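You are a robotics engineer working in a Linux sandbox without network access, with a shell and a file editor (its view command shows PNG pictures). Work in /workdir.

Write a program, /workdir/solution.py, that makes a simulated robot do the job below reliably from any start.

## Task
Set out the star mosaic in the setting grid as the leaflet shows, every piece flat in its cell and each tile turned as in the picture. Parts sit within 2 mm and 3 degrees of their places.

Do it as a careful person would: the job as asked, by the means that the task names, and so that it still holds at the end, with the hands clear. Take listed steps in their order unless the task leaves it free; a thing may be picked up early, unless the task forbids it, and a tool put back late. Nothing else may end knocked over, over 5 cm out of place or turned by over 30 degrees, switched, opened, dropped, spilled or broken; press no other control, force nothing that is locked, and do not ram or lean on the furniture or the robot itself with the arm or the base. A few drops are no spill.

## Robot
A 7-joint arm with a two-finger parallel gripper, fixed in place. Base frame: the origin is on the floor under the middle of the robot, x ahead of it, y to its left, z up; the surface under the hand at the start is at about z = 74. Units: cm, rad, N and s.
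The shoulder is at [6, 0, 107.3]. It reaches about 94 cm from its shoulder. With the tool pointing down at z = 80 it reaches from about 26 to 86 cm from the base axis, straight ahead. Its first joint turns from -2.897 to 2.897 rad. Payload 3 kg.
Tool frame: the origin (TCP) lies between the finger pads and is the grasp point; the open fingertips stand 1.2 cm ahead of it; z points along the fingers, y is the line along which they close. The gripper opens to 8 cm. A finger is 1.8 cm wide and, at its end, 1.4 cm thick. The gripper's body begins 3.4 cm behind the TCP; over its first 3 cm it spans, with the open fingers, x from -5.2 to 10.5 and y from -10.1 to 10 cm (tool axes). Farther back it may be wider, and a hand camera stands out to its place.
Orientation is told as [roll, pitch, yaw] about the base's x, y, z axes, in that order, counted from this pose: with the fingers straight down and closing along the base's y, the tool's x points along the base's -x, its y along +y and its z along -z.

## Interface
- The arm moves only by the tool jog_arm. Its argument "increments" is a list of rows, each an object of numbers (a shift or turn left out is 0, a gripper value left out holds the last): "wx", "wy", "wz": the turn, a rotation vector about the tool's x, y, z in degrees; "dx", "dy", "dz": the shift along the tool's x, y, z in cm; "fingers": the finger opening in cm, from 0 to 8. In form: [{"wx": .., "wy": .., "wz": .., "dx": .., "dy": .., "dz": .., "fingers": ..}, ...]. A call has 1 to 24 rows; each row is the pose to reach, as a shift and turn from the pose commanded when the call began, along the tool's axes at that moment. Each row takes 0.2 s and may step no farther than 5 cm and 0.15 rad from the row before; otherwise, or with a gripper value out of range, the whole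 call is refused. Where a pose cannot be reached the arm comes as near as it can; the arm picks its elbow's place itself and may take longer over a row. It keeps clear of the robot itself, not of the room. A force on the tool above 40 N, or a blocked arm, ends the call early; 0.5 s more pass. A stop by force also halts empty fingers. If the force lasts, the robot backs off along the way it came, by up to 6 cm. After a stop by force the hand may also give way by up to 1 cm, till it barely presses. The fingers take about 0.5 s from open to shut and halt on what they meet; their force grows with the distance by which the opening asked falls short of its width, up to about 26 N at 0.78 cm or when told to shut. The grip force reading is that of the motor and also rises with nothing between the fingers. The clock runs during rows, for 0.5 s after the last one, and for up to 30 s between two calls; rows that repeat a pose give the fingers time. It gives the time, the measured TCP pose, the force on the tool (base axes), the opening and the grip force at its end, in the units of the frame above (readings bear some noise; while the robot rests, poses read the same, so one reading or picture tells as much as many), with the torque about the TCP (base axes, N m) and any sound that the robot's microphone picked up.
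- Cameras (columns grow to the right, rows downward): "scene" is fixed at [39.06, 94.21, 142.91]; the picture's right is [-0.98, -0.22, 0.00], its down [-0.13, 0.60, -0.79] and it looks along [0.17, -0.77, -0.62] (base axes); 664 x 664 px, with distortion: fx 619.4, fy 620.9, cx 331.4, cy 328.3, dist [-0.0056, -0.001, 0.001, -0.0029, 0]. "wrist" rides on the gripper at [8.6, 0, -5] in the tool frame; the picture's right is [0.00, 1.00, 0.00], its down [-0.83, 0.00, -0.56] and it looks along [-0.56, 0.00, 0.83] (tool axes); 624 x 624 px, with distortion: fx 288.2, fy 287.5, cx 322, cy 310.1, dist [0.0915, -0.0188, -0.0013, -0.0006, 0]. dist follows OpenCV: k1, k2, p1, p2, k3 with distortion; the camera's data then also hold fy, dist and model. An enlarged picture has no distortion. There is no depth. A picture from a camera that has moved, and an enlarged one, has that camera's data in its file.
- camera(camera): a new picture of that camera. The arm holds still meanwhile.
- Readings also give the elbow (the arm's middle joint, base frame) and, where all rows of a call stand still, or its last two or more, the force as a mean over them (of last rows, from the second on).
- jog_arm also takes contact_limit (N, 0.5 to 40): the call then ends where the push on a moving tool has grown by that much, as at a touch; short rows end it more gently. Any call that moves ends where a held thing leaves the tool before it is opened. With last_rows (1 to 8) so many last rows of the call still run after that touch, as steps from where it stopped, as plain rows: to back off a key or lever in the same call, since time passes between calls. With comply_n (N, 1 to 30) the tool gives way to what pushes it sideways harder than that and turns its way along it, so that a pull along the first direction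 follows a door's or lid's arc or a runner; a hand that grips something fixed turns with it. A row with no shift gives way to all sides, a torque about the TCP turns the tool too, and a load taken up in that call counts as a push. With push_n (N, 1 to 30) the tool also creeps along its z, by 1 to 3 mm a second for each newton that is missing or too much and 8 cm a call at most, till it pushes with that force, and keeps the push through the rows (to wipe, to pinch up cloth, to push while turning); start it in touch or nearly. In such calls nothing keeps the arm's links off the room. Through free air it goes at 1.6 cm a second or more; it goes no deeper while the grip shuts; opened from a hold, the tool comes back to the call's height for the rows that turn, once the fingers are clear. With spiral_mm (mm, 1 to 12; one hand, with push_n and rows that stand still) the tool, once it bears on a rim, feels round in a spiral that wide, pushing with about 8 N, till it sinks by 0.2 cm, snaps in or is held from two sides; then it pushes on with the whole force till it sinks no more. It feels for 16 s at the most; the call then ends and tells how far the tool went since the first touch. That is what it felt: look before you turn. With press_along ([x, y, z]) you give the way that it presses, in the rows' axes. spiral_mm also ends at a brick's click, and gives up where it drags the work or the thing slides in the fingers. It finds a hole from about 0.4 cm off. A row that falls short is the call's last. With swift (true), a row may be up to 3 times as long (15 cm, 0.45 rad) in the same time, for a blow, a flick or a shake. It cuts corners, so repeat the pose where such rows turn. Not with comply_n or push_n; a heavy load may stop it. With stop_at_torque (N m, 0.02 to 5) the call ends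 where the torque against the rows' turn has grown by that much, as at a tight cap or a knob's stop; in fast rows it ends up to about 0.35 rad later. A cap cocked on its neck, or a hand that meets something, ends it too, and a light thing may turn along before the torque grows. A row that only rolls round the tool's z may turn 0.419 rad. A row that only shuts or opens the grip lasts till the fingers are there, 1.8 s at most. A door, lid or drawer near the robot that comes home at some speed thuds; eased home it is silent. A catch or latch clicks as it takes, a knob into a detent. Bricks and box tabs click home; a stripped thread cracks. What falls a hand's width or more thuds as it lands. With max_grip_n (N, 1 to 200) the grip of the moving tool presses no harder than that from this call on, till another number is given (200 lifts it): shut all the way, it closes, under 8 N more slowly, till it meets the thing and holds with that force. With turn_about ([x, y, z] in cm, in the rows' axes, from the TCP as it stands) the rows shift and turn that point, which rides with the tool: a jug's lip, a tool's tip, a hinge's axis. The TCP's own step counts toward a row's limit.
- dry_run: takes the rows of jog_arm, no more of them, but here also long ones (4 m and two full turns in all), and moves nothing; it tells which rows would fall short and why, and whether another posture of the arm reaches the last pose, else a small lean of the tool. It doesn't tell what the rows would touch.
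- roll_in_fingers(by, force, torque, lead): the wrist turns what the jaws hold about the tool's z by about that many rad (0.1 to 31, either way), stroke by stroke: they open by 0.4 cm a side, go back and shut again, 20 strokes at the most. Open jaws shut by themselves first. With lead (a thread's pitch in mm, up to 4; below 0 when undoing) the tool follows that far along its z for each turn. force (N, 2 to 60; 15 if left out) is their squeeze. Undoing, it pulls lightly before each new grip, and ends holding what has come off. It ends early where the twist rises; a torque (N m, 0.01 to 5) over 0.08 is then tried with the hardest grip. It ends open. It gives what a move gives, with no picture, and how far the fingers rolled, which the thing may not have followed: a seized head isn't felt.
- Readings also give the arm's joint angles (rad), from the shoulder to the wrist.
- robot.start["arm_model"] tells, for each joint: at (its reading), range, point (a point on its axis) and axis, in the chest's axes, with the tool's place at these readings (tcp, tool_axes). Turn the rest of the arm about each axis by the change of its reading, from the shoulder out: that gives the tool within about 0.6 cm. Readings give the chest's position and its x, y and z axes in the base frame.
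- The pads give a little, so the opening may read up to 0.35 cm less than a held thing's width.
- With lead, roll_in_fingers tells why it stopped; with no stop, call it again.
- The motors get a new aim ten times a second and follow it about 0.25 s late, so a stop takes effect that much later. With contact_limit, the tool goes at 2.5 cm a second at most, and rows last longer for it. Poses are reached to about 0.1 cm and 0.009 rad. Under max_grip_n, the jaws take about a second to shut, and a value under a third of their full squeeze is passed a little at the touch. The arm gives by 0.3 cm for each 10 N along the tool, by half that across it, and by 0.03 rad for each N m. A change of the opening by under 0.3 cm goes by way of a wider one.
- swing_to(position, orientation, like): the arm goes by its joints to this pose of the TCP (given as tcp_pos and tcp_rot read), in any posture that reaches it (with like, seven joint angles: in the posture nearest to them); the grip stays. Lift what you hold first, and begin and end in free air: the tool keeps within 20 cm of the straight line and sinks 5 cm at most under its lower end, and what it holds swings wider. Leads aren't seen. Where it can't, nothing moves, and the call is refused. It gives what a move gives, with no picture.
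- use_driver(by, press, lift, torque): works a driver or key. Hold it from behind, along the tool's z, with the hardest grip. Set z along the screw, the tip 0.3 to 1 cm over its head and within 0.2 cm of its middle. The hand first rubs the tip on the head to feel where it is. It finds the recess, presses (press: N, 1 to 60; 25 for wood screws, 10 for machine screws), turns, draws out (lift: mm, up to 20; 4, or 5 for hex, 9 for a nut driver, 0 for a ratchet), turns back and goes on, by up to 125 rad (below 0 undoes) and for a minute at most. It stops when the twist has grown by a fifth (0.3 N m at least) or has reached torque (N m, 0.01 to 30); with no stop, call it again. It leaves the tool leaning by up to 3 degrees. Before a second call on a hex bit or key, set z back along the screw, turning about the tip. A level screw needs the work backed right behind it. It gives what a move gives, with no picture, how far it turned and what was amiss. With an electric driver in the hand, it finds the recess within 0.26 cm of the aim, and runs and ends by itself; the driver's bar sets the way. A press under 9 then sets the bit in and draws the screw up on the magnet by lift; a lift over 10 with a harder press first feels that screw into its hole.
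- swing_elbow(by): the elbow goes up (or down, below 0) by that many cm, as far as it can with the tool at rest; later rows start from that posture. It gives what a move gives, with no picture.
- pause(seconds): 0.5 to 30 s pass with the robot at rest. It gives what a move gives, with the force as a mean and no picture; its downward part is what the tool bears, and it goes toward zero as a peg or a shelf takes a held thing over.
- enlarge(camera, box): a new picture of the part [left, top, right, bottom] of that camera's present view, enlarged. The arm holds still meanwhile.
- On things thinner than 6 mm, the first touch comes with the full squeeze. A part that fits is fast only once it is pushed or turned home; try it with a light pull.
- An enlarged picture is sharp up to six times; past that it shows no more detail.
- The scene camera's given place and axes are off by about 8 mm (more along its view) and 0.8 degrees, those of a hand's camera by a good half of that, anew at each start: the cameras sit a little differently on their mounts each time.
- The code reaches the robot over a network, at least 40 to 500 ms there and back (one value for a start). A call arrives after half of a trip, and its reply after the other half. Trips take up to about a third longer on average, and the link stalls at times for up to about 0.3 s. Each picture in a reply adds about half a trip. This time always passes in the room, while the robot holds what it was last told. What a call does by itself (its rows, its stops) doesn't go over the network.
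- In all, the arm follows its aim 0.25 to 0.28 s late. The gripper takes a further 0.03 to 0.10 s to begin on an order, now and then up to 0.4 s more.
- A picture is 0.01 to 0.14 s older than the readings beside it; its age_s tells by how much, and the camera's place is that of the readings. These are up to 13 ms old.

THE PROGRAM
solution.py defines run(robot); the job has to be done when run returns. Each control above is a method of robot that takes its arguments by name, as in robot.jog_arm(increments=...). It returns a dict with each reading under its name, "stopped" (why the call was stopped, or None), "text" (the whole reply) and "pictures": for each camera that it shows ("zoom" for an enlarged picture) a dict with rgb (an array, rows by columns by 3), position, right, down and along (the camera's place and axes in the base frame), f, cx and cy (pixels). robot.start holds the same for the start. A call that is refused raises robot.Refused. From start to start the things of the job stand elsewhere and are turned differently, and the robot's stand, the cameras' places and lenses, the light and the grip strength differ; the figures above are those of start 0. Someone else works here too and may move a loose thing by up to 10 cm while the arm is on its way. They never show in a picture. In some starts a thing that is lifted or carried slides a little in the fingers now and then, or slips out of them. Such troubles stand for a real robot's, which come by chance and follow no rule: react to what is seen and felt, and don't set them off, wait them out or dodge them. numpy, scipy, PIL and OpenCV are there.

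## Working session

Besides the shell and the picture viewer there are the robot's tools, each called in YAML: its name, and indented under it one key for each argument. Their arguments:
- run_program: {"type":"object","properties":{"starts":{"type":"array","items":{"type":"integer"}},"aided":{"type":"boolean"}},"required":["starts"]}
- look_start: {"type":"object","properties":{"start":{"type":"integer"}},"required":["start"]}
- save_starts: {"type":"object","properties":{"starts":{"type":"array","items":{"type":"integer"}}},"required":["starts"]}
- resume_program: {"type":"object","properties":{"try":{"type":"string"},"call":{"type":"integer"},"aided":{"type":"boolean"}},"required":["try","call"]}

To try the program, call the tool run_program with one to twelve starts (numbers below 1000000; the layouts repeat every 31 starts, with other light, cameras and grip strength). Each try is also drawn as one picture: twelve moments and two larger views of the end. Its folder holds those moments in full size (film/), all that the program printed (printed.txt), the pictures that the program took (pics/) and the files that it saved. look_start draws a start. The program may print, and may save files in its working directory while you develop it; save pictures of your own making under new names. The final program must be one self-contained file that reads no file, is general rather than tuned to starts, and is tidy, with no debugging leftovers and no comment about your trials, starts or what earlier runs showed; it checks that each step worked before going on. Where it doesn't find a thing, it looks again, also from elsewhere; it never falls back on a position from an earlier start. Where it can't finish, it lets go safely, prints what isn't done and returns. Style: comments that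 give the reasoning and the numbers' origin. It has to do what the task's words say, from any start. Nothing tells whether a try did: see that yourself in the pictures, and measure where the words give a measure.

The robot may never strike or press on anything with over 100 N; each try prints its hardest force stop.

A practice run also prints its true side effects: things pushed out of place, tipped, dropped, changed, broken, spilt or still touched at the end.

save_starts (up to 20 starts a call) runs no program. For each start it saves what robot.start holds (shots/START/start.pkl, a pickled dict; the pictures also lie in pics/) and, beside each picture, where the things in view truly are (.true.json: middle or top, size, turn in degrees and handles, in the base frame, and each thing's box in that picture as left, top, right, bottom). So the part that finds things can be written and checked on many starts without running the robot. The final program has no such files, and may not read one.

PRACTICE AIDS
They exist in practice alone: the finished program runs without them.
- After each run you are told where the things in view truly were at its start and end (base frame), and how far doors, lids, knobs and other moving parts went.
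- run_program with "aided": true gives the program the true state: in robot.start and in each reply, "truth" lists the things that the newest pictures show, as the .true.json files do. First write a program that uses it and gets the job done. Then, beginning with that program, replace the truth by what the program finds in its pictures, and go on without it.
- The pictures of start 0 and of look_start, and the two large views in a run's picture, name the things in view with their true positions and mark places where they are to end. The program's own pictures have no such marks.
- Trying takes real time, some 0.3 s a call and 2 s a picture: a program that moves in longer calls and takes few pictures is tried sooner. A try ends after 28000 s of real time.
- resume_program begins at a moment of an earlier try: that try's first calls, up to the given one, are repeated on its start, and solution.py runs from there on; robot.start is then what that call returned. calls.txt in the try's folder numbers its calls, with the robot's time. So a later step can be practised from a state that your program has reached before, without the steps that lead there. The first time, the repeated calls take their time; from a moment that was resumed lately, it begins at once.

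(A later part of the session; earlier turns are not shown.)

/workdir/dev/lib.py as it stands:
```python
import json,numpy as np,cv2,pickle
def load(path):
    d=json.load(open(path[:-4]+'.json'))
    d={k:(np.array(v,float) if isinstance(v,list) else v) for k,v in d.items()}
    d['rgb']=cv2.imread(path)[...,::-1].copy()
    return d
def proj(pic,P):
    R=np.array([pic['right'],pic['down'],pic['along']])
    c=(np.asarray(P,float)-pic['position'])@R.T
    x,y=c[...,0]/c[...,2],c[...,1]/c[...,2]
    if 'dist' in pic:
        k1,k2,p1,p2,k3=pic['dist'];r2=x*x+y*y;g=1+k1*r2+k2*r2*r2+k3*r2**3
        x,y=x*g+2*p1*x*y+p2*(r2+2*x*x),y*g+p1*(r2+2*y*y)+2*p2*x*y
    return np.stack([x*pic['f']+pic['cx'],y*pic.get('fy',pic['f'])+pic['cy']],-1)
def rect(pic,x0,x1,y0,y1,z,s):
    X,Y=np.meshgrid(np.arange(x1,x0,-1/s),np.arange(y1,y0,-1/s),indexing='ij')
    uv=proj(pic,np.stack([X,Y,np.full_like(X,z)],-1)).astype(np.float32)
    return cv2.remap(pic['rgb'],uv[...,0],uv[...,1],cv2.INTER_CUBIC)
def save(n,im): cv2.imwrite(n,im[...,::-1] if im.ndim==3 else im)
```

```bash
cd /workdir; cat dev/parts/7_job.py
```

```text
# ---------------------------------------------------------------- the job

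# Viewpoints in the grid's frame: x, y, height and yaw of the upright tool.
OVERVIEWS = ((-1, 0, 29, 0), (-13, 30, 29, 0), (-13, -30, 29, 0))
SCREW_VIEWS = ((-3, 5, 18, -1.4), (3, -4, 19, 1.57), (2, -3, 18, 2.9))
CLOSE_VIEWS = tuple((-RIM, RIM, 4, yaw) for yaw in (3.0, 1.5, 0.0, -1.2))
GRID_VIEWS = ((-5, 0, 14, 0), (0, -5, 14, 1.57), (0, 5, 14, -1.3), (3, 0, 16, 3.0))
SEARCH_VIEWS = ((-4, 36, 22, 1.2), (-22, 22, 22, 0.5), (-24, 0, 22, 0), (-22, -22, 22, -0.5),
                (-4, -36, 22, -1.2), (0, -20, 24, 2.4), (0, 22, 24, 3.0))
REST = (-16, 0, 28, 0)

ATTEMPTS = 16   # for one slot, fetching from afar included


class Job:
    def __init__(self, robot):
        self.robot, self.arm = robot, Arm(robot)
        self.mount, self.balance = np.eye(4), np.ones(3)
        self.bench = self.planner = None
        self.slots = []
        self.carried, self.held = None, None   # the piece in the fingers and its pose in the tool

    # ---- looking

    def look(self):
        picture = self.robot.camera(camera="wrist")["pictures"]["wrist"]
        return self.prepare(View(picture, self.arm.gap))

    def prepare(self, view):
        """Applies what is known of the camera, and masks the hand and the leaflet."""
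        view.correct(self.mount, self.balance)
        if self.bench:
            view.hide(self.bench.card_points())
        return view

    def look_from(self, frame, viewpoint):
        self.travel(frame @ upright(viewpoint[:3], viewpoint[3]), fingers=8)
        return self.look()

    # ---- getting ready

    def locate_grid(self):
        """The grid's rough pose, its x pointing away from the robot."""
        floor = TABLE + PLATE
        pictures = self.robot.start["pictures"]
        views = [View(pictures["scene"]), self.prepare(View(pictures["wrist"], self.arm.gap))]
        bearings = [0.0, 0.8, -0.8, 1.6, -1.6]
        while True:
            score, grid = max((find_grid(view, flat((35, 0, floor)), (65, 95), np.radians(np.arange(-44, 46, 2)))
                               for view in views), key=lambda entry: entry[0])
            if score > 0.35:
                off = yaw_of(grid) - self.arm.bearing(grid)
                return grid @ flat((0, 0, 0), -np.pi / 2 * np.round(off / (np.pi / 2)))
            if not bearings:
                raise Trouble("the setting grid was not found")
            views = [self.look_from(flat((0, 0, floor), bearings.pop(0)), (55, 0, 32, 0)),
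                     View(self.robot.camera(camera="scene")["pictures"]["scene"])]

    def feel_floor(self, grid):
        """The grid's pose at the height felt in two of its cells."""
        heights = []
        for cell, above in (((-PITCH / 2, PITCH / 2), 2.2), ((PITCH / 2, -PITCH / 2), 0.9)):
            tool = grid @ upright((*cell, TIP), 0)
            self.travel(raised(tool, 4), PRESS_GAP)
            heights.append(self.touch(tool, above, 2.5))
            self.arm.move(raised(self.arm.aim, 4))
            if heights[-1] is None:
                raise Setback("the grid was not felt where it was seen")
            grid = raised(grid, heights[-1] - tool[2, 3])
        if np.ptp(heights) > 0.12:
            raise Setback("two cells were felt at different heights")
        return raised(grid, np.mean(heights) - heights[-1])

    def set_up(self):
        """Calibrates the hand camera, feels the grid's height and finds the leaflet."""
        def refind(view, heights, span):
            return max((find_grid(view, raised(grid, height), 20, np.radians(np.arange(-span, span + 0.1)))
                        for height in heights), key=lambda entry: entry[0])[1]

        grid = self.locate_grid()
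        grid = refind(self.look_from(grid, (-6, 0, 26, 0)), np.arange(-3.6, 4, 0.6), 4)
        views = [self.look_from(grid, viewpoint) for viewpoint in (*OVERVIEWS, *SCREW_VIEWS)]
        # Till the mount is known, each view shows the grid a little elsewhere.
        grids = [raised(refind(view, np.arange(-1.2, 1.3, 0.6), 2), -0.3) for view in views]
        mount, grid, _ = calibrate(views, sight_screws(views, grids, 0.7), grid)
        self.balance = self.balance * GREY / np.median(Map(views[0], grid, 2 * PITCH, 2).rgb, (0, 1))

        # Raising the grid by some height and the camera on its mount alike changes no view.
        felt = self.feel_floor(grid)
        self.mount = inverse(STATED_MOUNT) @ pose((0, 0, grid[2, 3] - felt[2, 3])) @ STATED_MOUNT @ mount
        # A screw seen from all sides, right under the fingers, fixes where it matters most.
        views += [self.look_from(felt, viewpoint) for viewpoint in CLOSE_VIEWS]
        sights = sight_screws([self.prepare(view) for view in views], [felt] * len(views), 0.4)
        self.mount, grid, errors = calibrate(views, sights, felt, felt[2, 3])
        if np.sum(errors < 0.8) < max(10, 0.6 * len(errors)):
            raise Setback("the hand camera could not be calibrated on the grid's screws")

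        views = [self.prepare(view) for view in views]
        self.bench = Bench(grid, *self.locate_card(grid, views[0]))
        self.planner, self.slots = Planner(self.arm, self.bench), mosaic(grid)
        for view in views[:len(OVERVIEWS)]:
            self.bench.scan(self.prepare(view), view.tool[:3, 3] + 7 * grid[:3, 0], (30, 32))
        self.survey(lambda: len(self.bench.loose) >= len(self.slots))
        self.bench.mark_spots()

    def locate_card(self, grid, first_view):
        table = raised(grid, 0.2 - PLATE)
        more = (self.look_from(grid, viewpoint) for viewpoint in ((3, 2, 32, 0), (0, 0, 27, 3.0), (-6, -2, 22, 0)))
        for view in itertools.chain([first_view], more):
            card = find_card(view, table)
            if card:
                return raised(card[0], -0.2), card[1]
        raise Setback("the leaflet was not found")

    def survey(self, enough):
        """Looks over the table, and the grid too, till enough is found. Returns whether it is."""
        for viewpoint in (*SEARCH_VIEWS, *OVERVIEWS[1:], *GRID_VIEWS):
            if enough():
                break
            view = self.look_from(self.bench.grid, viewpoint)
            self.bench.scan(view, view.tool[:3, 3], 32, on_grid=viewpoint in GRID_VIEWS)
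        return enough()

    # ---- moving

    def travel(self, target, fingers=None):
        """Goes through free air to a pose and comes to rest there."""
        points, step = np.vstack([BODY, fingertips(self.arm.gap), fingertips(fingers or 0)]), 4.5
        if self.carried:
            points, step = np.vstack([points, Piece(self.carried.kind, self.held).points(2.0)]), 2.5
        poses = self.planner.route(target, points, step) if self.planner else self.arm.glide(self.arm.aim, target, step)
        self.arm.follow(poses + [target] * 2, fingers)
        self.arm.take_bearings()

    def rise_to(self, height, fingers=None):
        self.arm.move(raised(self.arm.aim, max(0.0, height - self.arm.aim[2, 3])), 1.5, fingers)

    def touch(self, tool, above, below):
        """The TCP's height where the fingertips meet something near a pose, or None."""
        self.arm.move(raised(tool, above), fingers=PRESS_GAP)
        return self.arm.tool[2, 3] if self.arm.feel(raised(tool, -below)) else None

    # ---- handling a piece

    def slide(self, plan):
        piece = plan.piece
        height = self.touch(plan.tool, 1.0, 0.5)
        if height is None or abs(height - plan.tool[2, 3]) > 0.4:
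            raise Setback("the piece is not felt where it was seen")
        self.arm.drag((plan.goal - piece.pose)[:3, 3])
        piece.pose = plan.goal
        self.arm.move(raised(self.arm.aim, HOVER))
        self.arm.take_bearings()

    def pick(self, plan):
        arm, piece = self.arm, plan.piece
        arm.move(raised(plan.tool, 1.3), fingers=plan.gap)
        target = plan.tool
        for _ in range(3):
            if arm.feel(target, 4.0) and arm.tool[2, 3] > plan.tool[2, 3] + 0.25:
                raise Setback("a finger met something beside the piece")
            error = arm.tool[:3, 3] - plan.tool[:3, 3]
            if abs(error[2]) < 0.12 and np.hypot(*error[:2]) < 0.25:
                break
            target = pose(-error) @ arm.aim
        arm.set_fingers(0)
        if abs(arm.gap - width_of(piece)) > 0.35:
            raise Setback("the fingers did not close on the piece")
        # The fingers centre the piece between them; along them it stays where it lay.
        error = (inverse(plan.tool) @ arm.tool)[:3, 3] * (1, 0, 1)
        self.carried, self.held = piece, pose(-error) @ inverse(plan.tool) @ piece.pose
        self.bench.loose.remove(piece)
        # The piece is carried just clear of all others: what slips has not far to fall.
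        lowest = Piece(piece.kind, arm.aim @ self.held).points()[:, 2].min()
        arm.move(raised(arm.aim, max(self.bench.grid[2, 3] + THICK + 1.3 - lowest, 1.5)), 1.0)

    def let_go(self, play):
        piece, self.carried = self.carried, None
        piece.pose = self.arm.tool @ self.held
        self.arm.set_fingers(width_of(piece) + play)
        return piece

    def check_grip(self):
        """Measures how the piece sits in the fingers, for it may have slid."""
        view, kind = self.look(), self.carried.kind
        expected = view.tool @ self.held
        level = fit_piece(view, kind, expected, LYING, (0.3, 0.15, 0.1))
        shift, turn, _ = misfit(level.pose, expected, kind)
        if level.score > 0.6 and shift < 0.18 and turn < 0.04:
            # Both the look before the grasp and this one are good to about 0.06.
            self.held = inverse(view.tool) @ part_way(expected, level.pose, 0.5)
            return
        slides = (pose((shift, 0, drop), (0, turn, 0)) for shift in (0, -0.7, 0.7)
                  for drop in (0, 0.25) for turn in (0, -0.15, 0.15))
        fit = max((fit_piece(view, kind, view.tool @ slide @ self.held, FREE) for slide in slides),
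                  key=lambda fit: fit.score)
        sunk = fit_piece(view, kind, raised(expected, -0.2), SUNK)
        # One picture tells depth poorly, so the free fit has to be clearly the best.
        fit = ranked([(-level.score, level), (-sunk.score, sunk), (0.12 - fit.score, fit)])[0]
        if fit.score < 0.45:
            raise Setback("the piece is not in the fingers as expected")
        self.held = inverse(view.tool) @ fit.pose

    def lower_into(self, goal):
        """Lowers the carried piece till it stands between the ribs of its cell."""
        arm, kind = self.arm, self.carried.kind
        self.travel(raised(goal, THICK + 1.3) @ inverse(self.held))
        lag = np.zeros(3)
        for _ in range(4):
            self.check_grip()
            target = goal @ inverse(self.held)
            if tilt_of(target) > 0.2:
                raise Setback("the piece has turned in the fingers")
            arm.move(pose(-lag) @ raised(target, THICK + 0.4), 1.0)
            arm.feel(pose(-lag) @ raised(target, -0.15))
            offset = inverse(goal) @ arm.tool @ self.held
            worst = np.abs(offset[:2, 3]) + abs(yaw_of(offset)) * np.array(HALF[kind][::-1])
            if offset[2, 3] < RIB + 0.35 and worst.max() < 0.15:
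                return
            lag = (arm.tool - arm.aim)[:3, 3] * (0.7, 0.7, 0)
            arm.move(raised(arm.aim, THICK + 0.4 - offset[2, 3]), 1.0)
        if offset[2, 3] > RIB + 0.45:
            raise Setback("the piece does not go down into its cell")
        arm.feel(raised(arm.aim, -THICK - 0.5))

    def put_down(self, goal):
        tool = goal @ inverse(self.held)
        self.travel(raised(tool, PLATE + THICK + 1.3))
        self.arm.move(raised(tool, 1.4), 1.0)
        self.arm.feel(raised(tool, -0.4))
        self.bench.loose.append(self.let_go(1.2))
        self.arm.move(raised(self.arm.aim, HOVER))

    def press_on(self, where):
        """Presses on the middle of a piece; returns the height of its top there, or None."""
        tool = upright(raised(where, TIP)[:3, 3], yaw_of(self.arm.aim @ DOWN))
        self.arm.move(raised(tool, 2.0), fingers=PRESS_GAP)
        height = self.touch(tool, 0.9, 0.8)
        return None if height is None else height - TIP

    def inspect(self, piece):
        """A piece in or on a cell, as a picture from close by shows it."""
        self.rise_to(piece.pose[2, 3] + 2.5)
        self.travel(self.planner.lookout(piece), 8)
        view = self.look()
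        fit = fit_piece(view, piece.kind, piece.pose, LYING, (0.3, 0.15, 0.1))
        if fit.score < 0.75 or apart(fit.pose, piece.pose) > 0.12:
            tilted = fit_piece(view, piece.kind, raised(piece.pose, RIB / 2), FREE)
            fit = tilted if tilted.score > fit.score + 0.1 else fit
        if fit.score < 0.45 or not same_piece(fit, piece, 0.9):
            raise Setback("the piece is not seen at its cell")
        return fit

    def nudge(self, way, turn):
        """Slides the piece under the fingertips by way, then round a small circle from there.

        Sunk by 0.15 the arm presses with 5 N more, and no longer once the piece has dropped.
        """
        pressing = raised(self.arm.aim, -0.15)
        slid = upright(pressing[:3, 3] + way, yaw_of(pressing @ DOWN) + turn)
        ahead = np.arctan2(way[1], way[0])
        circle = [pose(0.35 * level_way(ahead + angle)) @ slid for angle in np.linspace(0, 2 * np.pi, 13)]
        self.arm.follow([pressing] + self.arm.glide(pressing, slid, 0.15, 0.02, eased=False) + circle)

    def seat(self, slot, where):
        """Checks a piece by sight and by touch, and slides it home if it rides on a rib."""
        for _ in range(4):
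            fit = self.inspect(Piece(slot.kind, where))
            height = self.press_on(fit.pose)
            if height is None:
                raise Setback("the piece is not felt where it was seen")
            way = (slot.pose - fit.pose)[:3, 3] * (1, 1, 0)
            seated = abs(height - slot.pose[2, 3]) < 0.12 and np.linalg.norm(way) < 0.4
            if not seated:
                self.nudge(way, wrap(4 * yaw_of(inverse(fit.pose) @ slot.pose)) / 4)
            self.rise_to(slot.pose[2, 3] + HOVER)
            if seated:
                self.bench.seated[slot.name] = Piece(slot.kind, slot.pose)
                return
            where = slot.pose
        raise Setback("the piece does not settle into its cell")

    # ---- the steps

    def choose(self, slot):
        """The pieces that come in question for a slot, and the next plan if there is one."""
        bench = self.bench
        near = bench.pieces_at(Piece(slot.kind, slot.pose).points(1.0), 2.0)
        in_way = [piece for piece in near if bench.over_grid(piece.points(1.0), 0).any()]
        if not in_way and not self.survey(lambda: any(piece.kind == slot.kind for piece in bench.loose)):
            raise Trouble(f"no loose {slot.kind} was found")
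        pieces = in_way or [piece for piece in bench.loose if piece.kind == slot.kind]
        fitting = [piece for piece in pieces if piece.kind == slot.kind and len(in_way) < 2]
        return pieces, self.planner.direct(fitting, slot) or self.planner.fetch(pieces)

    def approach(self, slot):
        """Brings the hand over a piece for this slot. The plan rests on a fresh, close look."""
        bench, planner = self.bench, self.planner
        seen, checked = [], set()
        for _ in range(12):
            pieces, plan = self.choose(slot)
            # With no plan, a piece may have been moved or been seen where there is none.
            unchecked = [piece for piece in bench.loose
                         if piece not in checked and (piece in pieces or piece.score < 0.8)]
            if not plan and not unchecked:
                raise Trouble(f"no {slot.kind} can be gripped")
            piece = plan.piece if plan else unchecked[0]
            from_hover = plan and piece.kind != "strip" and not piece.doubts
            lookout = raised(plan.tool, HOVER) if from_hover else planner.lookout(piece)
            fingers = plan.gap if from_hover and plan.deed == "slide" else 8
            if plan and piece in seen and planner.way_cost(self.arm.aim, lookout) < 0.15:
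                if not from_hover:
                    self.travel(raised(plan.tool, HOVER), plan.gap)
                return plan
            self.travel(lookout, fingers)
            # These tell only if the look does not renew the piece.
            piece.doubts += 1
            seen = bench.scan(self.look(), piece.pose[:3, 3], 16, bench.over_grid(piece.points(), 0).any())
            piece.failures += 1
            checked.update(seen)
        raise Setback("no piece stays where it was seen")

    def advance(self, slot):
        """Takes one step towards filling a slot."""
        bench = self.bench
        for piece in bench.loose:
            if same_piece(piece, Piece(slot.kind, slot.pose), 3) and piece.failures < 2:
                # It has come to lie on its own cell, and need not be lifted again.
                piece.failures += 1
                self.seat(slot, piece.pose)
                bench.loose.remove(piece)
                return
        plan = self.approach(slot)
        plan.piece.failures += 1
        if plan.deed == "slide":
            self.slide(plan)
        elif plan.deed == "carry":
            self.pick(plan)
            self.put_down(plan.goal)
        else:
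            self.pick(plan)
            self.lower_into(plan.goal)
            self.let_go(0.6)
            self.seat(slot, slot.pose)

    def fill(self, slot):
        upset = False
        for _ in range(ATTEMPTS):
            try:
                if upset:
                    self.recover()
                    upset = False
                self.straighten_arm()
                self.advance(slot)
            except Setback as setback:
                print(f"{slot.name}: {setback}")
                upset = True
            if slot.name in self.bench.seated:
                return
        raise Trouble(f"{slot.name} did not succeed")

    def straighten_arm(self):
        if self.arm.is_twisted():
            rest = self.bench.grid @ upright(REST[:3], REST[3])
            self.travel(rest)
            self.arm.unwind(rest)

    def recover(self):
        """Frees the hand after a setback and looks at what lies under it."""
        arm, bench = self.arm, self.bench
        where = arm.aim[:3, 3]
        arm.follow([arm.aim])
        if self.carried and arm.gap > width_of(self.carried) - 0.5:
            self.set_aside()
        self.carried = None
        self.rise_to(bench.table + 9)
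        spot = flat((*where[:2], bench.table + 10))
        # From the near side the camera looks ahead, past the fingers.
        view = self.look_from(flat(spot[:3, 3], arm.bearing(spot)), (-3 - max(0, 3 - arm.spare_reach(spot @ DOWN)), 0, 0, 0))
        bench.scan(view, where, 20, on_grid=bench.over_grid(where, 12))

    def set_aside(self):
        """Lays the carried piece on the table if there is a way, else on what is under it."""
        arm, piece = self.arm, self.carried
        self.rise_to(self.bench.grid[2, 3] + 2 * THICK + 2.5)
        piece.pose = arm.aim @ self.held
        goal = next(self.planner.goals(piece, arm.aim), None)
        if goal is None:
            arm.feel(raised(arm.aim, -6))
            self.bench.loose.append(self.let_go(0.8))
        else:
            self.put_down(goal)

    def doubtful_slots(self):
        """The slots in which no view of the whole grid shows the right piece."""
        def shows(view, slot):
            if slot.kind == "strip":
                return looks_black(view, slot.pose)
            fit = fit_piece(view, slot.kind, slot.pose, LYING, (0.3, 0.15, 0.1))
            return fit.score > 0.5 and same_piece(fit, Piece(slot.kind, slot.pose), 0.2)

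        slots = self.slots
        for viewpoint in GRID_VIEWS:
            if slots:
                view = self.look_from(self.bench.grid, viewpoint)
                slots = [slot for slot in slots if not shows(view, slot)]
        return slots

    def work(self):
        for attempts_left in (2, 1, 0):
            try:
                self.set_up()
                break
            except Setback as setback:
                if not attempts_left:
                    raise
                print(f"Setting up anew: {setback}")
                self.rise_to(TABLE + 15)
        for _ in range(3):
            for slot in self.slots:
                if slot.name not in self.bench.seated:
                    self.fill(slot)
            for slot in self.doubtful_slots():
                try:
                    self.seat(slot, slot.pose)
                except Setback as setback:
                    print(f"{slot.name}: {setback}")
                    del self.bench.seated[slot.name]
                    self.recover()
            if len(self.bench.seated) == len(self.slots):
                return
        raise Trouble("not all pieces stay in their cells")

    def withdraw(self):
        """Lays down whatever is still held and takes the hand clear."""
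        if self.carried:
            self.set_aside()
        self.rise_to(TABLE + 9, fingers=8)
        if self.bench:
            self.travel(self.bench.grid @ upright(REST[:3], REST[3]))


def run(robot):
    job = Job(robot)
    try:
        job.work()
        print("The mosaic is set out.")
    except (Setback, Trouble) as trouble:
        left = [slot.name for slot in job.slots if slot.name not in job.bench.seated]
        print(f"Not done ({trouble}):", "; ".join(left) or "the whole mosaic")
    try:
        job.withdraw()
    except Setback as setback:
        print(f"The hand did not withdraw: {setback}")
```

```bash
cd /workdir; cat dev/off.py dev/ed.py tmp/s.py tmp/t.py; ls runs/013_start33; ls runs/013_start33/pics | wc -l; ls runs/013_start33/pics | head -5;  ls runs/013_start33/pics | tail -5
```

```text
import sys,glob,pickle,time,json;sys.path.insert(0,'/workdir/dev')
import lib,sol
from sol import *
np.set_printoptions(precision=3,suppress=True,linewidth=200)
def d(P): return '[%.2f %.2f %.2f] yaw %.1f tilt %.1f,%.1f'%(*P[:3,3],np.degrees(yaw_of(P)),*np.degrees(P[2,:2]))
def tpieces(tr):
    th=tr['things'] if isinstance(tr,dict) else tr
    out=[]
    for t in th:
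        k=t['name'].split()[0].replace('border','strip')
        if k in HALF:
            p=Piece(k,flat(np.add(t['centre'],(0,0,.5)),np.radians(t['yaw'])+np.pi));p.tilt=t.get('tilt',0);out.append(p)
    return out
class Run:
    def __init__(s,name):
        s.dir=glob.glob(f'/workdir/runs/{name}*')[0]
        s.log=pickle.load(open(s.dir+'/log.pkl','rb'))
        s.files=sorted(glob.glob(s.dir+'/pics/*.png'))[2:]
        s.gap={e[1]:e[2] for e in s.log if e[0]=='look'}
        cams=[e for e in s.log if e[0]=='call' and e[1]=='camera']
        s.truth={i+1:tpieces(e[3].get('truth') or []) for i,e in enumerate(cams)}
        su=[e for e in s.log if e[0]=='setup']
        if su: _,s.mount,s.balance,s.grid,s.card,s.half=su[0]
    def recal(s):
        views=[s.view(n) for n in range(2,9)]
        for rad in (0.5,0.35):
            sights=[(v,k,p) for v,view in enumerate(views) for k,pt in enumerate(screw_points(s.grid)) if (p:=find_screw(view,pt,rad)) is not None]
            s.mount,s.grid,e=calibrate(views,sights,s.grid,s.grid[2,3])
            views=[s.view(n) for n in range(2,9)]
        return e
    def bench(s): return Bench(s.grid,s.card,s.half)
    def view(s,n):
        v=View(lib.load(s.files[n-1]),s.gap.get(n));v.correct(s.mount,s.balance);v.hide(s.bench().card_points());return v
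def show(v,pieces=()):
    im=np.clip(v.rgb,0,255).astype(np.uint8).copy();im[v.clear==0]//=2
    for q in pieces:
        pts=edges(q.kind,(inverse(q.pose)@v.camera)[:3,3])[0]
        for p in v.project(place_points(q.pose,pts)): cv2.circle(im,(int(p[0]*8),int(p[1]*8)),6,(0,255,0),-1,16,3)
    return im
def sheet(ims,cols=3,size=624,name='/workdir/tmp/a.png'):
    ims=[cv2.resize(i,(size,size),interpolation=cv2.INTER_AREA) for i in ims]
    while len(ims)%cols: ims.append(ims[0]*0)
    lib.save(name,np.vstack([np.hstack(ims[k:k+cols]) for k in range(0,len(ims),cols)]))
class FakeRobot:
    class Refused(Exception): pass
    def __init__(s): s.start=pickle.load(open('/workdir/shots/0/start.pkl','rb'))
    def dry_run(s,**k): return {'text':'ok'}
def plot(b,arm,extra=(),pts=(),title=''):
    S=6;im=np.full((75*S,110*S,3),235,np.uint8)
    px=lambda P:np.int32(np.c_[(65-np.asarray(P)[:,1])*S,(105-np.asarray(P)[:,0])*S])
    def quad(P,a,c): return place_points(P,[(a,c,0),(-a,c,0),(-a,-c,0),(a,-c,0)])
    cv2.fillPoly(im,[px(quad(b.grid,13.1,13.1))],(170,170,170))
    cv2.fillPoly(im,[px(quad(b.card@pose((6.5,0,0)),6.5,b.card_half))],(255,255,255))
    col={'sun':(230,160,0),'point':(40,60,200),'diamond':(200,60,40),'strip':(0,0,0)}
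    for p in b.loose+list(b.seated.values()): cv2.fillPoly(im,[px(quad(p.pose,*HALF[p.kind]))],col[p.kind])
    for p in extra: cv2.polylines(im,[px(quad(p.pose,*HALF[p.kind]))],True,(0,160,0),2)
    for r in (84.6,):
        a=np.linspace(-1,1,50);cv2.polylines(im,[px(np.c_[r*np.cos(a),r*np.sin(a)])],False,(255,0,255),1)
    for P in pts:
        for q in px(P): cv2.circle(im,tuple(map(int,q)),1,(0,130,130),-1)
    cv2.putText(im,title,(5,20),0,0.6,(0,0,0),1)
    return im
def layout(n):
    tr=distinct([p for f in glob.glob(f'/workdir/shots/{n}/pics/*.true.json') for p in tpieces(json.load(open(f)))])
    b=Bench(flat((68.2,10.05,74.8)),flat((87.2,10.5,74.0)),21.4);b.loose=tr
    for p in tr:p.score=1
    return b
def runbench(name):
    r=Run(name);b=r.bench()
    L=[l.split() for l in open(r.dir+'/trace.txt')];i=[k for k,l in enumerate(L) if 'mount' in l][0]
    for l in L[i+1:]:
        if l[2] not in HALF: break
        b.loose.append(Piece(l[2],flat([float(x.strip('[]')) for x in l[4:7]],np.radians(float(l[8]))),1))
    return b
def tile(ims,cols,name='/workdir/tmp/a.png'):
    while len(ims)%cols: ims.append(ims[0]*0)
    lib.save(name,np.vstack([np.hstack(ims[k:k+cols]) for k in range(0,len(ims),cols)]))
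def edit(path, pairs):
    path='/workdir/dev/parts/'+path if '/' not in path else path
    s=open(path).read()
    for a,b in pairs:
        if isinstance(a,tuple):
            i=s.index(a[0]);j=s.index(a[1],i) if a[1] else len(s)
            s=s[:i]+b+s[j:]
        else:
            assert s.count(a)==1,(path,a,s.count(a))
            s=s.replace(a,b)
    open(path,'w').write(s)
import sys;sys.path.insert(0,'/workdir/dev')
from off import *
r=Run(sys.argv[1]);ns=list(map(int,sys.argv[2:]))
sheet([show(r.view(n)) for n in ns],min(3,len(ns)),624 if len(ns)<7 else 500)
import sys,re,glob
f=glob.glob(f'/workdir/runs/{sys.argv[1]}*')[0]+'/trace.txt';on=False;n=0
for l in open(f):
    if '=====' in l: on=any(a in l for a in sys.argv[2].split('|'))
    if on:
        l=re.sub(r' +',' ',l.strip()).replace('tilt -0.0,0.0','').replace('tilt 0.0,0.0','').replace('tilt 0.0,-0.0','').replace('tilt -0.0,-0.0','')
        if re.search(sys.argv[3] if len(sys.argv)>3 else '$^',l): continue
        print(l.split(' ',1)[1][:170]);n+=1
        if n>int(sys.argv[4] if len(sys.argv)>4 else 150): break
calls.txt
film
film.png
log.pkl
pics
printed.txt
solution.py
trace.txt
1214
000_scene.json
000_scene.png
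000_wrist.json
000_wrist.png
003_wrist.json
991_wrist.png
994_wrist.json
994_wrist.png
998_wrist.json
998_wrist.png
```

```bash
cd /workdir; sed -i "s#s.files=sorted(glob.glob(s.dir+'/pics/\*.png'))\[2:\]#s.files=sorted(glob.glob(s.dir+'/pics/*.png'),key=lambda f:(int(f.split('/')[-1].split('_')[0]),f))[2:]#" dev/off.py; grep -n "s.files=" dev/off.py; grep -n "FAULT\|=====\|PRINT" runs/013_start33/trace.txt | cut -c1-150 | tail -60; cat runs/013_start33/printed.txt | tail -5
```

```text
18:        s.files=sorted(glob.glob(s.dir+'/pics/*.png'),key=lambda f:(int(f.split('/')[-1].split('_')[0]),f))[2:]
105: 394.2 p034 ===== step 3, point 1
110: 407.4 p035 FAULT ('off', -0.6, 0, 0)
119: 430.8 p039 PRINT step 3, point 1: the piece does not go down into its cell
132: 489.5 p043 ===== step 3, point 2
137: 503.8 p044 FAULT ('drop', 0.6, 0.5, 3)
138: 512.4 p044 PRINT step 3, point 2: injected slip
148: 544.8 p047 ===== step 3, point 3
153: 557.7 p048 FAULT ('drop', -5.6, 1, 30)
154: 566.8 p048 PRINT step 3, point 3: injected slip
173: 666.5 p056 ===== step 3, point 4
178: 678.9 p057 FAULT ('drop', -1.5, 5, -15)
179: 687.5 p057 PRINT step 3, point 4: injected slip
191: 731.7 p061 ===== step 4, point 1
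198: 761.1 p064 FAULT ('off', 0.25, 0.25, 0)
208: 797.5 p067 ===== step 4, point 2
212: 814.7 p068 PRINT step 4, point 2: the fingers did not close on the piece
223: 881.4 p075 PRINT step 4, point 2: the fingers did not close on the piece
229: 905.5 p077 PRINT step 4, point 2: the fingers did not close on the piece
236: 928.4 p079 FAULT ('off', 0, 0, 9)
239: 941.8 p081 PRINT step 4, point 2: the piece is not seen at its cell
256:1026.2 p090 ===== step 4, point 3
262:1045.0 p092 FAULT ('drop', 0.3, -2.6, 0)
263:1053.5 p092 PRINT step 4, point 3: injected slip
277:1108.1 p096 ===== step 4, point 4
297:1229.0 p107 ===== step 5, diamond 1
303:1250.0 p109 FAULT ('off', -0.4, -0.4, 0)
313:1282.5 p112 ===== step 5, diamond 2
318:1296.0 p113 FAULT ('off', 0, 0.9, 4)
321:1307.8 p115 PRINT step 5, diamond 2: the piece is not seen at its cell
331:1343.6 p118 ===== step 5, diamond 3
336:1373.5 p120 PRINT step 5, diamond 3: the fingers did not close on the piece
342:1406.8 p122 PRINT step 5, diamond 3: the fingers did not close on the piece
351:1469.2 p127 PRINT step 5, diamond 3: the fingers did not close on the piece
369:1565.8 p137 ===== step 5, diamond 4
384:1640.3 p143 ===== step 6, strip 1
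389:1657.9 p144 FAULT ('off', 0, 0.5, 0)
400:1704.6 p148 PRINT step 6, strip 1: the piece is not seen at its cell
410:1744.0 p151 ===== step 6, strip 2
416:1772.1 p153 FAULT ('off', 0, 0.4, 0)
422:1797.7 p155 ===== step 6, strip 3
428:1827.7 p157 FAULT ('drop', 7, 1, 15)
429:1838.8 p157 PRINT step 6, strip 3: injected slip
444:1925.3 p162 ===== step 6, strip 4
450:1959.0 p165 PRINT step 6, strip 4: the fingers did not close on the piece
476:2145.6 p188 PRINT step 6, strip 4: no piece stays where it was seen
498:2274.9 p205 PRINT step 6, strip 4: the fingers did not close on the piece
524:2459.7 p228 PRINT step 6, strip 4: no piece stays where it was seen
572:2766.2 p271 PRINT step 6, strip 4: no piece stays where it was seen
592:2883.3 p286 PRINT step 6, strip 4: the fingers did not close on the piece
652:3271.1 p340 PRINT step 6, strip 4: no piece stays where it was seen
673:3400.5 p356 PRINT step 6, strip 4: the fingers did not close on the piece
728:3799.8 p404 PRINT step 6, strip 4: the fingers did not close on the piece
765:4043.0 p437 PRINT step 6, strip 4: no piece stays where it was seen
802:4303.0 p470 PRINT step 6, strip 4: no piece stays where it was seen
825:4472.6 p488 PRINT step 6, strip 4: the fingers did not close on the piece
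848:4621.9 p506 PRINT step 6, strip 4: the fingers did not close on the piece
885:4854.4 p537 PRINT step 6, strip 4: the fingers did not close on the piece
922:5114.3 p570 PRINT step 6, strip 4: no piece stays where it was seen
961:5383.4 p605 PRINT step 6, strip 4: no piece stays where it was seen
962:5383.4 p605 PRINT Not done (step 6, strip 4 did not succeed): step 6, strip 4
step 6, strip 4: the fingers did not close on the piece
step 6, strip 4: no piece stays where it was seen
step 6, strip 4: no piece stays where it was seen
Not done (step 6, strip 4 did not succeed): step 6, strip 4
robot time 5391.6 cpu 1537 pics 605
```

```bash
cd /workdir; python tmp/t.py 013 "step 4, point 2" "^$" 60; echo; python tmp/t.py 013 "step 6, strip" "down|held|picked" 90
```

```text
p067 ===== step 4, point 2
p068 scan 13 su0.96@66,12,76.8
p068 plan carry sun 0.96 [65.88 11.98 76.76] yaw -90.3 tilt 5.4,0.3 | grasp [65.88 12.04 77.36] yaw 89.7 tilt -5.4,-0.3 gap 6.0 | goal [64.26 28.21 75.03] yaw -90.3 
p068 TRUE err [ 0.28 -0.62 0.96] yaw 90.0 tilt 0
p068 PRINT step 4, point 2: the fingers did not close on the piece
p068 RECOVER
p069 scan 14 su0.83@70,8,77.0
p070 scan 13 po0.85@61,9,77.0
p071 scan 15 po0.92@75,7,76.3 su0.89@69,8,77.1 su0.76@70,13,76.3
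p072 scan 14
p073 scan 13
p074 scan 12 po0.92@75,9,77.0
p075 scan 12 po0.96@76,8,76.8
p075 plan set point 0.96 [75.73 8.37 76.76] yaw -179.4 tilt -0.7,1.1 | grasp [75.72 8.38 77.36] yaw -89.4 tilt 1.1,0.7 gap 6.0
p075 TRUE err [-0.27 0.97 0.96] yaw 0.0 tilt 0
p075 PRINT step 4, point 2: the fingers did not close on the piece
p075 RECOVER
p076 scan 12 po0.95@85,-8,75.0
p077 scan 12 po0.98@76,8,76.9
p077 plan set point 0.98 [75.76 8.38 76.89] yaw -179.3 tilt -1.0,1.0 | grasp [75.75 8.39 77.49] yaw -89.3 tilt 1.0,1.0 gap 6.0
p077 TRUE err [-0.24 0.98 1.09] yaw 0.0 tilt 0
p077 PRINT step 4, point 2: the fingers did not close on the piece
p077 RECOVER
p078 scan 12 po0.94@85,-8,75.0
p079 scan 12 po1.00@49,-0,75.0 po0.99@49,9,75.0
p079 plan set point 1.00 [49.40 -0.03 75.03] yaw -75.8  | grasp [49.40 -0.03 75.63] yaw 14.2  gap 6.0
p079 TRUE err [-0. -0.03 0.03] yaw 104.0 tilt 0
p079 picked gap 4.7 held [-0.08 0.00 -0.61] yaw -90.0 
p079 FAULT ('off', 0, 0, 9)
p080 held [-0.10 -0.02 -0.61] yaw -89.9  fits 0.88 0.88 1
p080 down True [0.05 -0.01 0.56] yaw 0.1 tilt 0.2,-0.0 lag [-0.01 -0.04 -0. ]
p081 PRINT step 4, point 2: the piece is not seen at its cell
p081 RECOVER
p082 scan 13 po0.99@71,18,76.3 su0.89@70,13,76.7
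p083 scan 13 po0.96@71,18,76.3
p084 scan 12 po0.98@71,18,76.6 su0.84@70,13,76.8
p085 scan 14 po0.95@71,18,76.3 po0.91@75,9,76.8 su0.90@71,9,77.0 su0.85@71,14,76.8
p086 scan 14 po0.98@75,8,76.4 po0.91@71,18,76.7
p087 scan 13 di1.00@73,29,75.0
p088 scan 12 di1.00@73,29,75.0 po0.94@71,18,76.4
p088 plan set point 0.94 [70.90 17.75 76.36] yaw -80.9 tilt 0.9,-0.0 | grasp [70.90 17.76 77.18] yaw 99.1 tilt -0.9,0.0 gap 6.0
p088 TRUE err [ 0. -0.05 0.06] yaw 99.0 tilt 0
p088 picked gap 4.7 held [0.07 0.00 -0.85] yaw -180.0 
p089 held [0.07 0.01 -0.85] yaw -179.7  fits 0.83 0.83 1
p089 down True [-0.06 -0.00 0.36] yaw 0.2 tilt 0.0,0.1 lag [-0. 0.06 -0. ]
p090 inspect 1.00 [0.03 0.08 0.00] yaw 0.2 
p090 TRUE err [ 0.1 -0.02 0.03] yaw 90.0 tilt 0
p090 proud -0.020

p143 ===== step 6, strip 1
p144 scan 8 st0.90@72,-35,75.0
p144 plan set strip 0.90 [71.54 -35.31 75.03] yaw 2.8  | grasp [70.05 -35.39 75.63] yaw 2.8  gap 3.0
p144 TRUE err [14.54 -8.91 0.03] yaw -7.0 tilt 0
p144 FAULT ('off', 0, 0.5, 0)
p146 inspect 0.49 [0.04 0.10 -0.00] yaw 0.0 
p146 TRUE err [ 6.82 -35.54 0.83] yaw 6.0 tilt 0
p146 proud 0.280
p146 NUDGE [ 0.1 -0.04 0. ] -0.0
p147 inspect 0.46 [0.08 0.02 -0.00] yaw -0.0 
p147 TRUE err [ 6.9 -35.51 0.83] yaw 6.0 tilt 0
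p147 proud 0.280
p147 NUDGE [ 0.02 -0.08 0. ] 0.0
p148 PRINT step 6, strip 1: the piece is not seen at its cell
p148 RECOVER
p149 scan 8 st0.62@79,11,76.6
p150 inspect 0.71 [0.08 -0.53 0.02] yaw 3.7 tilt -0.1,-0.0
p150 TRUE err [ 6.81 -34.97 1.47] yaw 6.0 tilt 0
p150 proud -0.333
p150 NUDGE [ 0.11 -0.61 -0. ] 0.5
p151 inspect 0.97 [-0.01 -0.05 0.00] yaw 0.1 
p151 TRUE err [ 6.98 -35.59 0.83] yaw 6.0 tilt 0
p151 proud -0.000
p151 ===== step 6, strip 2
p152 scan 6
p153 scan 6 st0.99@66,52,75.0 st0.98@73,46,75.0
p153 plan set strip 0.99 [66.05 51.84 75.03] yaw 177.1  | grasp [64.56 51.92 75.63] yaw -2.9  gap 3.0
p153 TRUE err [0.05 0.04 0.03] yaw -3.0 tilt 0
p153 FAULT ('off', 0, 0.4, 0)
p155 inspect 0.78 [0.01 0.09 0.38] yaw -0.1 tilt -0.6,-0.0
p155 TRUE err [ 0. -0.28 0.11] yaw -1.0 tilt 20
p155 proud -0.393
p155 ===== step 6, strip 3
p156 scan 8 po0.97@74,13,77.0 po0.93@74,8,77.0 su0.86@69,8,77.0 su0.79@70,12,76.9 po0.75@65,3,76.3
p157 scan 8 st1.00@57,-26,75.0
p157 plan set strip 1.00 [56.94 -26.46 75.03] yaw 173.3  | grasp [55.45 -26.28 75.63] yaw -6.7  gap 3.0
p157 TRUE err [-0.06 -0.06 0.03] yaw -7.0 tilt 0
p157 FAULT ('drop', 7, 1, 15)
p157 PRINT step 6, strip 3: injected slip
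p157 RECOVER
p158 scan 7 di1.00@75,18,76.1 po0.96@74,12,76.8 po0.92@74,8,76.9
p159 scan 7 st1.00@73,46,75.0
p159 plan slide strip 1.00 [72.85 45.61 75.03] yaw 5.6  | grasp [71.24 45.82 76.38] yaw 103.1 tilt 0.4,-5.7 gap 0.5 | goal [67.87 45.13 75.03] yaw 5.6 
p159 TRUE err [0.05 0.01 0.03] yaw 6.0 tilt 0
p160 scan 7 st0.98@68,45,75.0
p160 plan set strip 0.98 [67.84 45.13 75.03] yaw 5.7  | grasp [66.35 44.98 75.63] yaw 5.7  gap 3.0
p160 TRUE err [-0.06 0.03 0.03] yaw 6.0 tilt 0
p162 inspect 0.97 [-0.00 0.11 0.00] yaw 0.0 
p162 TRUE err [0.14 0. 0.03] yaw -90.0 tilt 0
p162 proud -0.000
p162 ===== step 6, strip 4
p163 scan 7 po0.95@61,8,76.5 st0.66@69,22,76.9
p164 scan 6 po0.82@74,7,77.1 po0.64@70,2,76.9
p165 scan 6 po0.98@70,2,76.8 po0.82@75,7,76.5
p165 plan carry point 0.98 [69.88 2.43 76.80] yaw -0.1 tilt 0.5,-0.5 | grasp [69.87 2.44 77.40] yaw -0.1 tilt 0.5,-0.5 gap 6.0 | goal [70.25 -8.78 75.03] yaw -0.1 
p165 TRUE err [-0.82 0.13 1. ] yaw -180.0 tilt 0
p165 PRINT step 6, strip 4: the fingers did not close on the piece
p165 RECOVER
p166 scan 6 di1.00@75,17,76.2 st0.85@64,7,77.4 po0.85@70,2,76.8 po0.82@74,7,76.9
p167 scan 6 di1.00@76,18,76.1 po0.97@74,7,77.2 po0.86@70,2,76.2
p168 scan 5
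p169 scan 5 st0.75@79,9,76.9 po0.71@61,7,76.9
p170 scan 5 su0.80@72,8,76.9
p171 scan 3
p172 scan 3
p173 scan 2
p173 SURVEY
p174 scan 2
p175 scan 2
p176 scan 2
p177 scan 2
p178 scan 2
p179 scan 2
p180 scan 2
p181 scan 2
p182 scan 2
p183 scan 6 di1.00@76,18,76.1 po0.93@70,18,76.7 po0.82@70,3,76.4 st0.77@65,21,76.9
p184 scan 6
p185 scan 6
p186 scan 7 po0.94@70,2,76.9 po0.82@75,12,77.2 st0.69@78,10,77.1
p187 scan 6
p188 scan 6 po0.97@70,2,77.0
p188 PRINT step 6, strip 4: no piece stays where it was seen
p188 RECOVER
p189 scan 7 po0.97@70,17,76.9 su0.84@70,12,76.8
p190 scan 6
p191 scan 5 po0.70@70,17,76.7
p192 scan 1
p192 SURVEY
p193 scan 1
p194 scan 1
```

```bash
cd /workdir; python tmp/s.py 013 158 163 166 169 183 186
```

```text
(no output)
```

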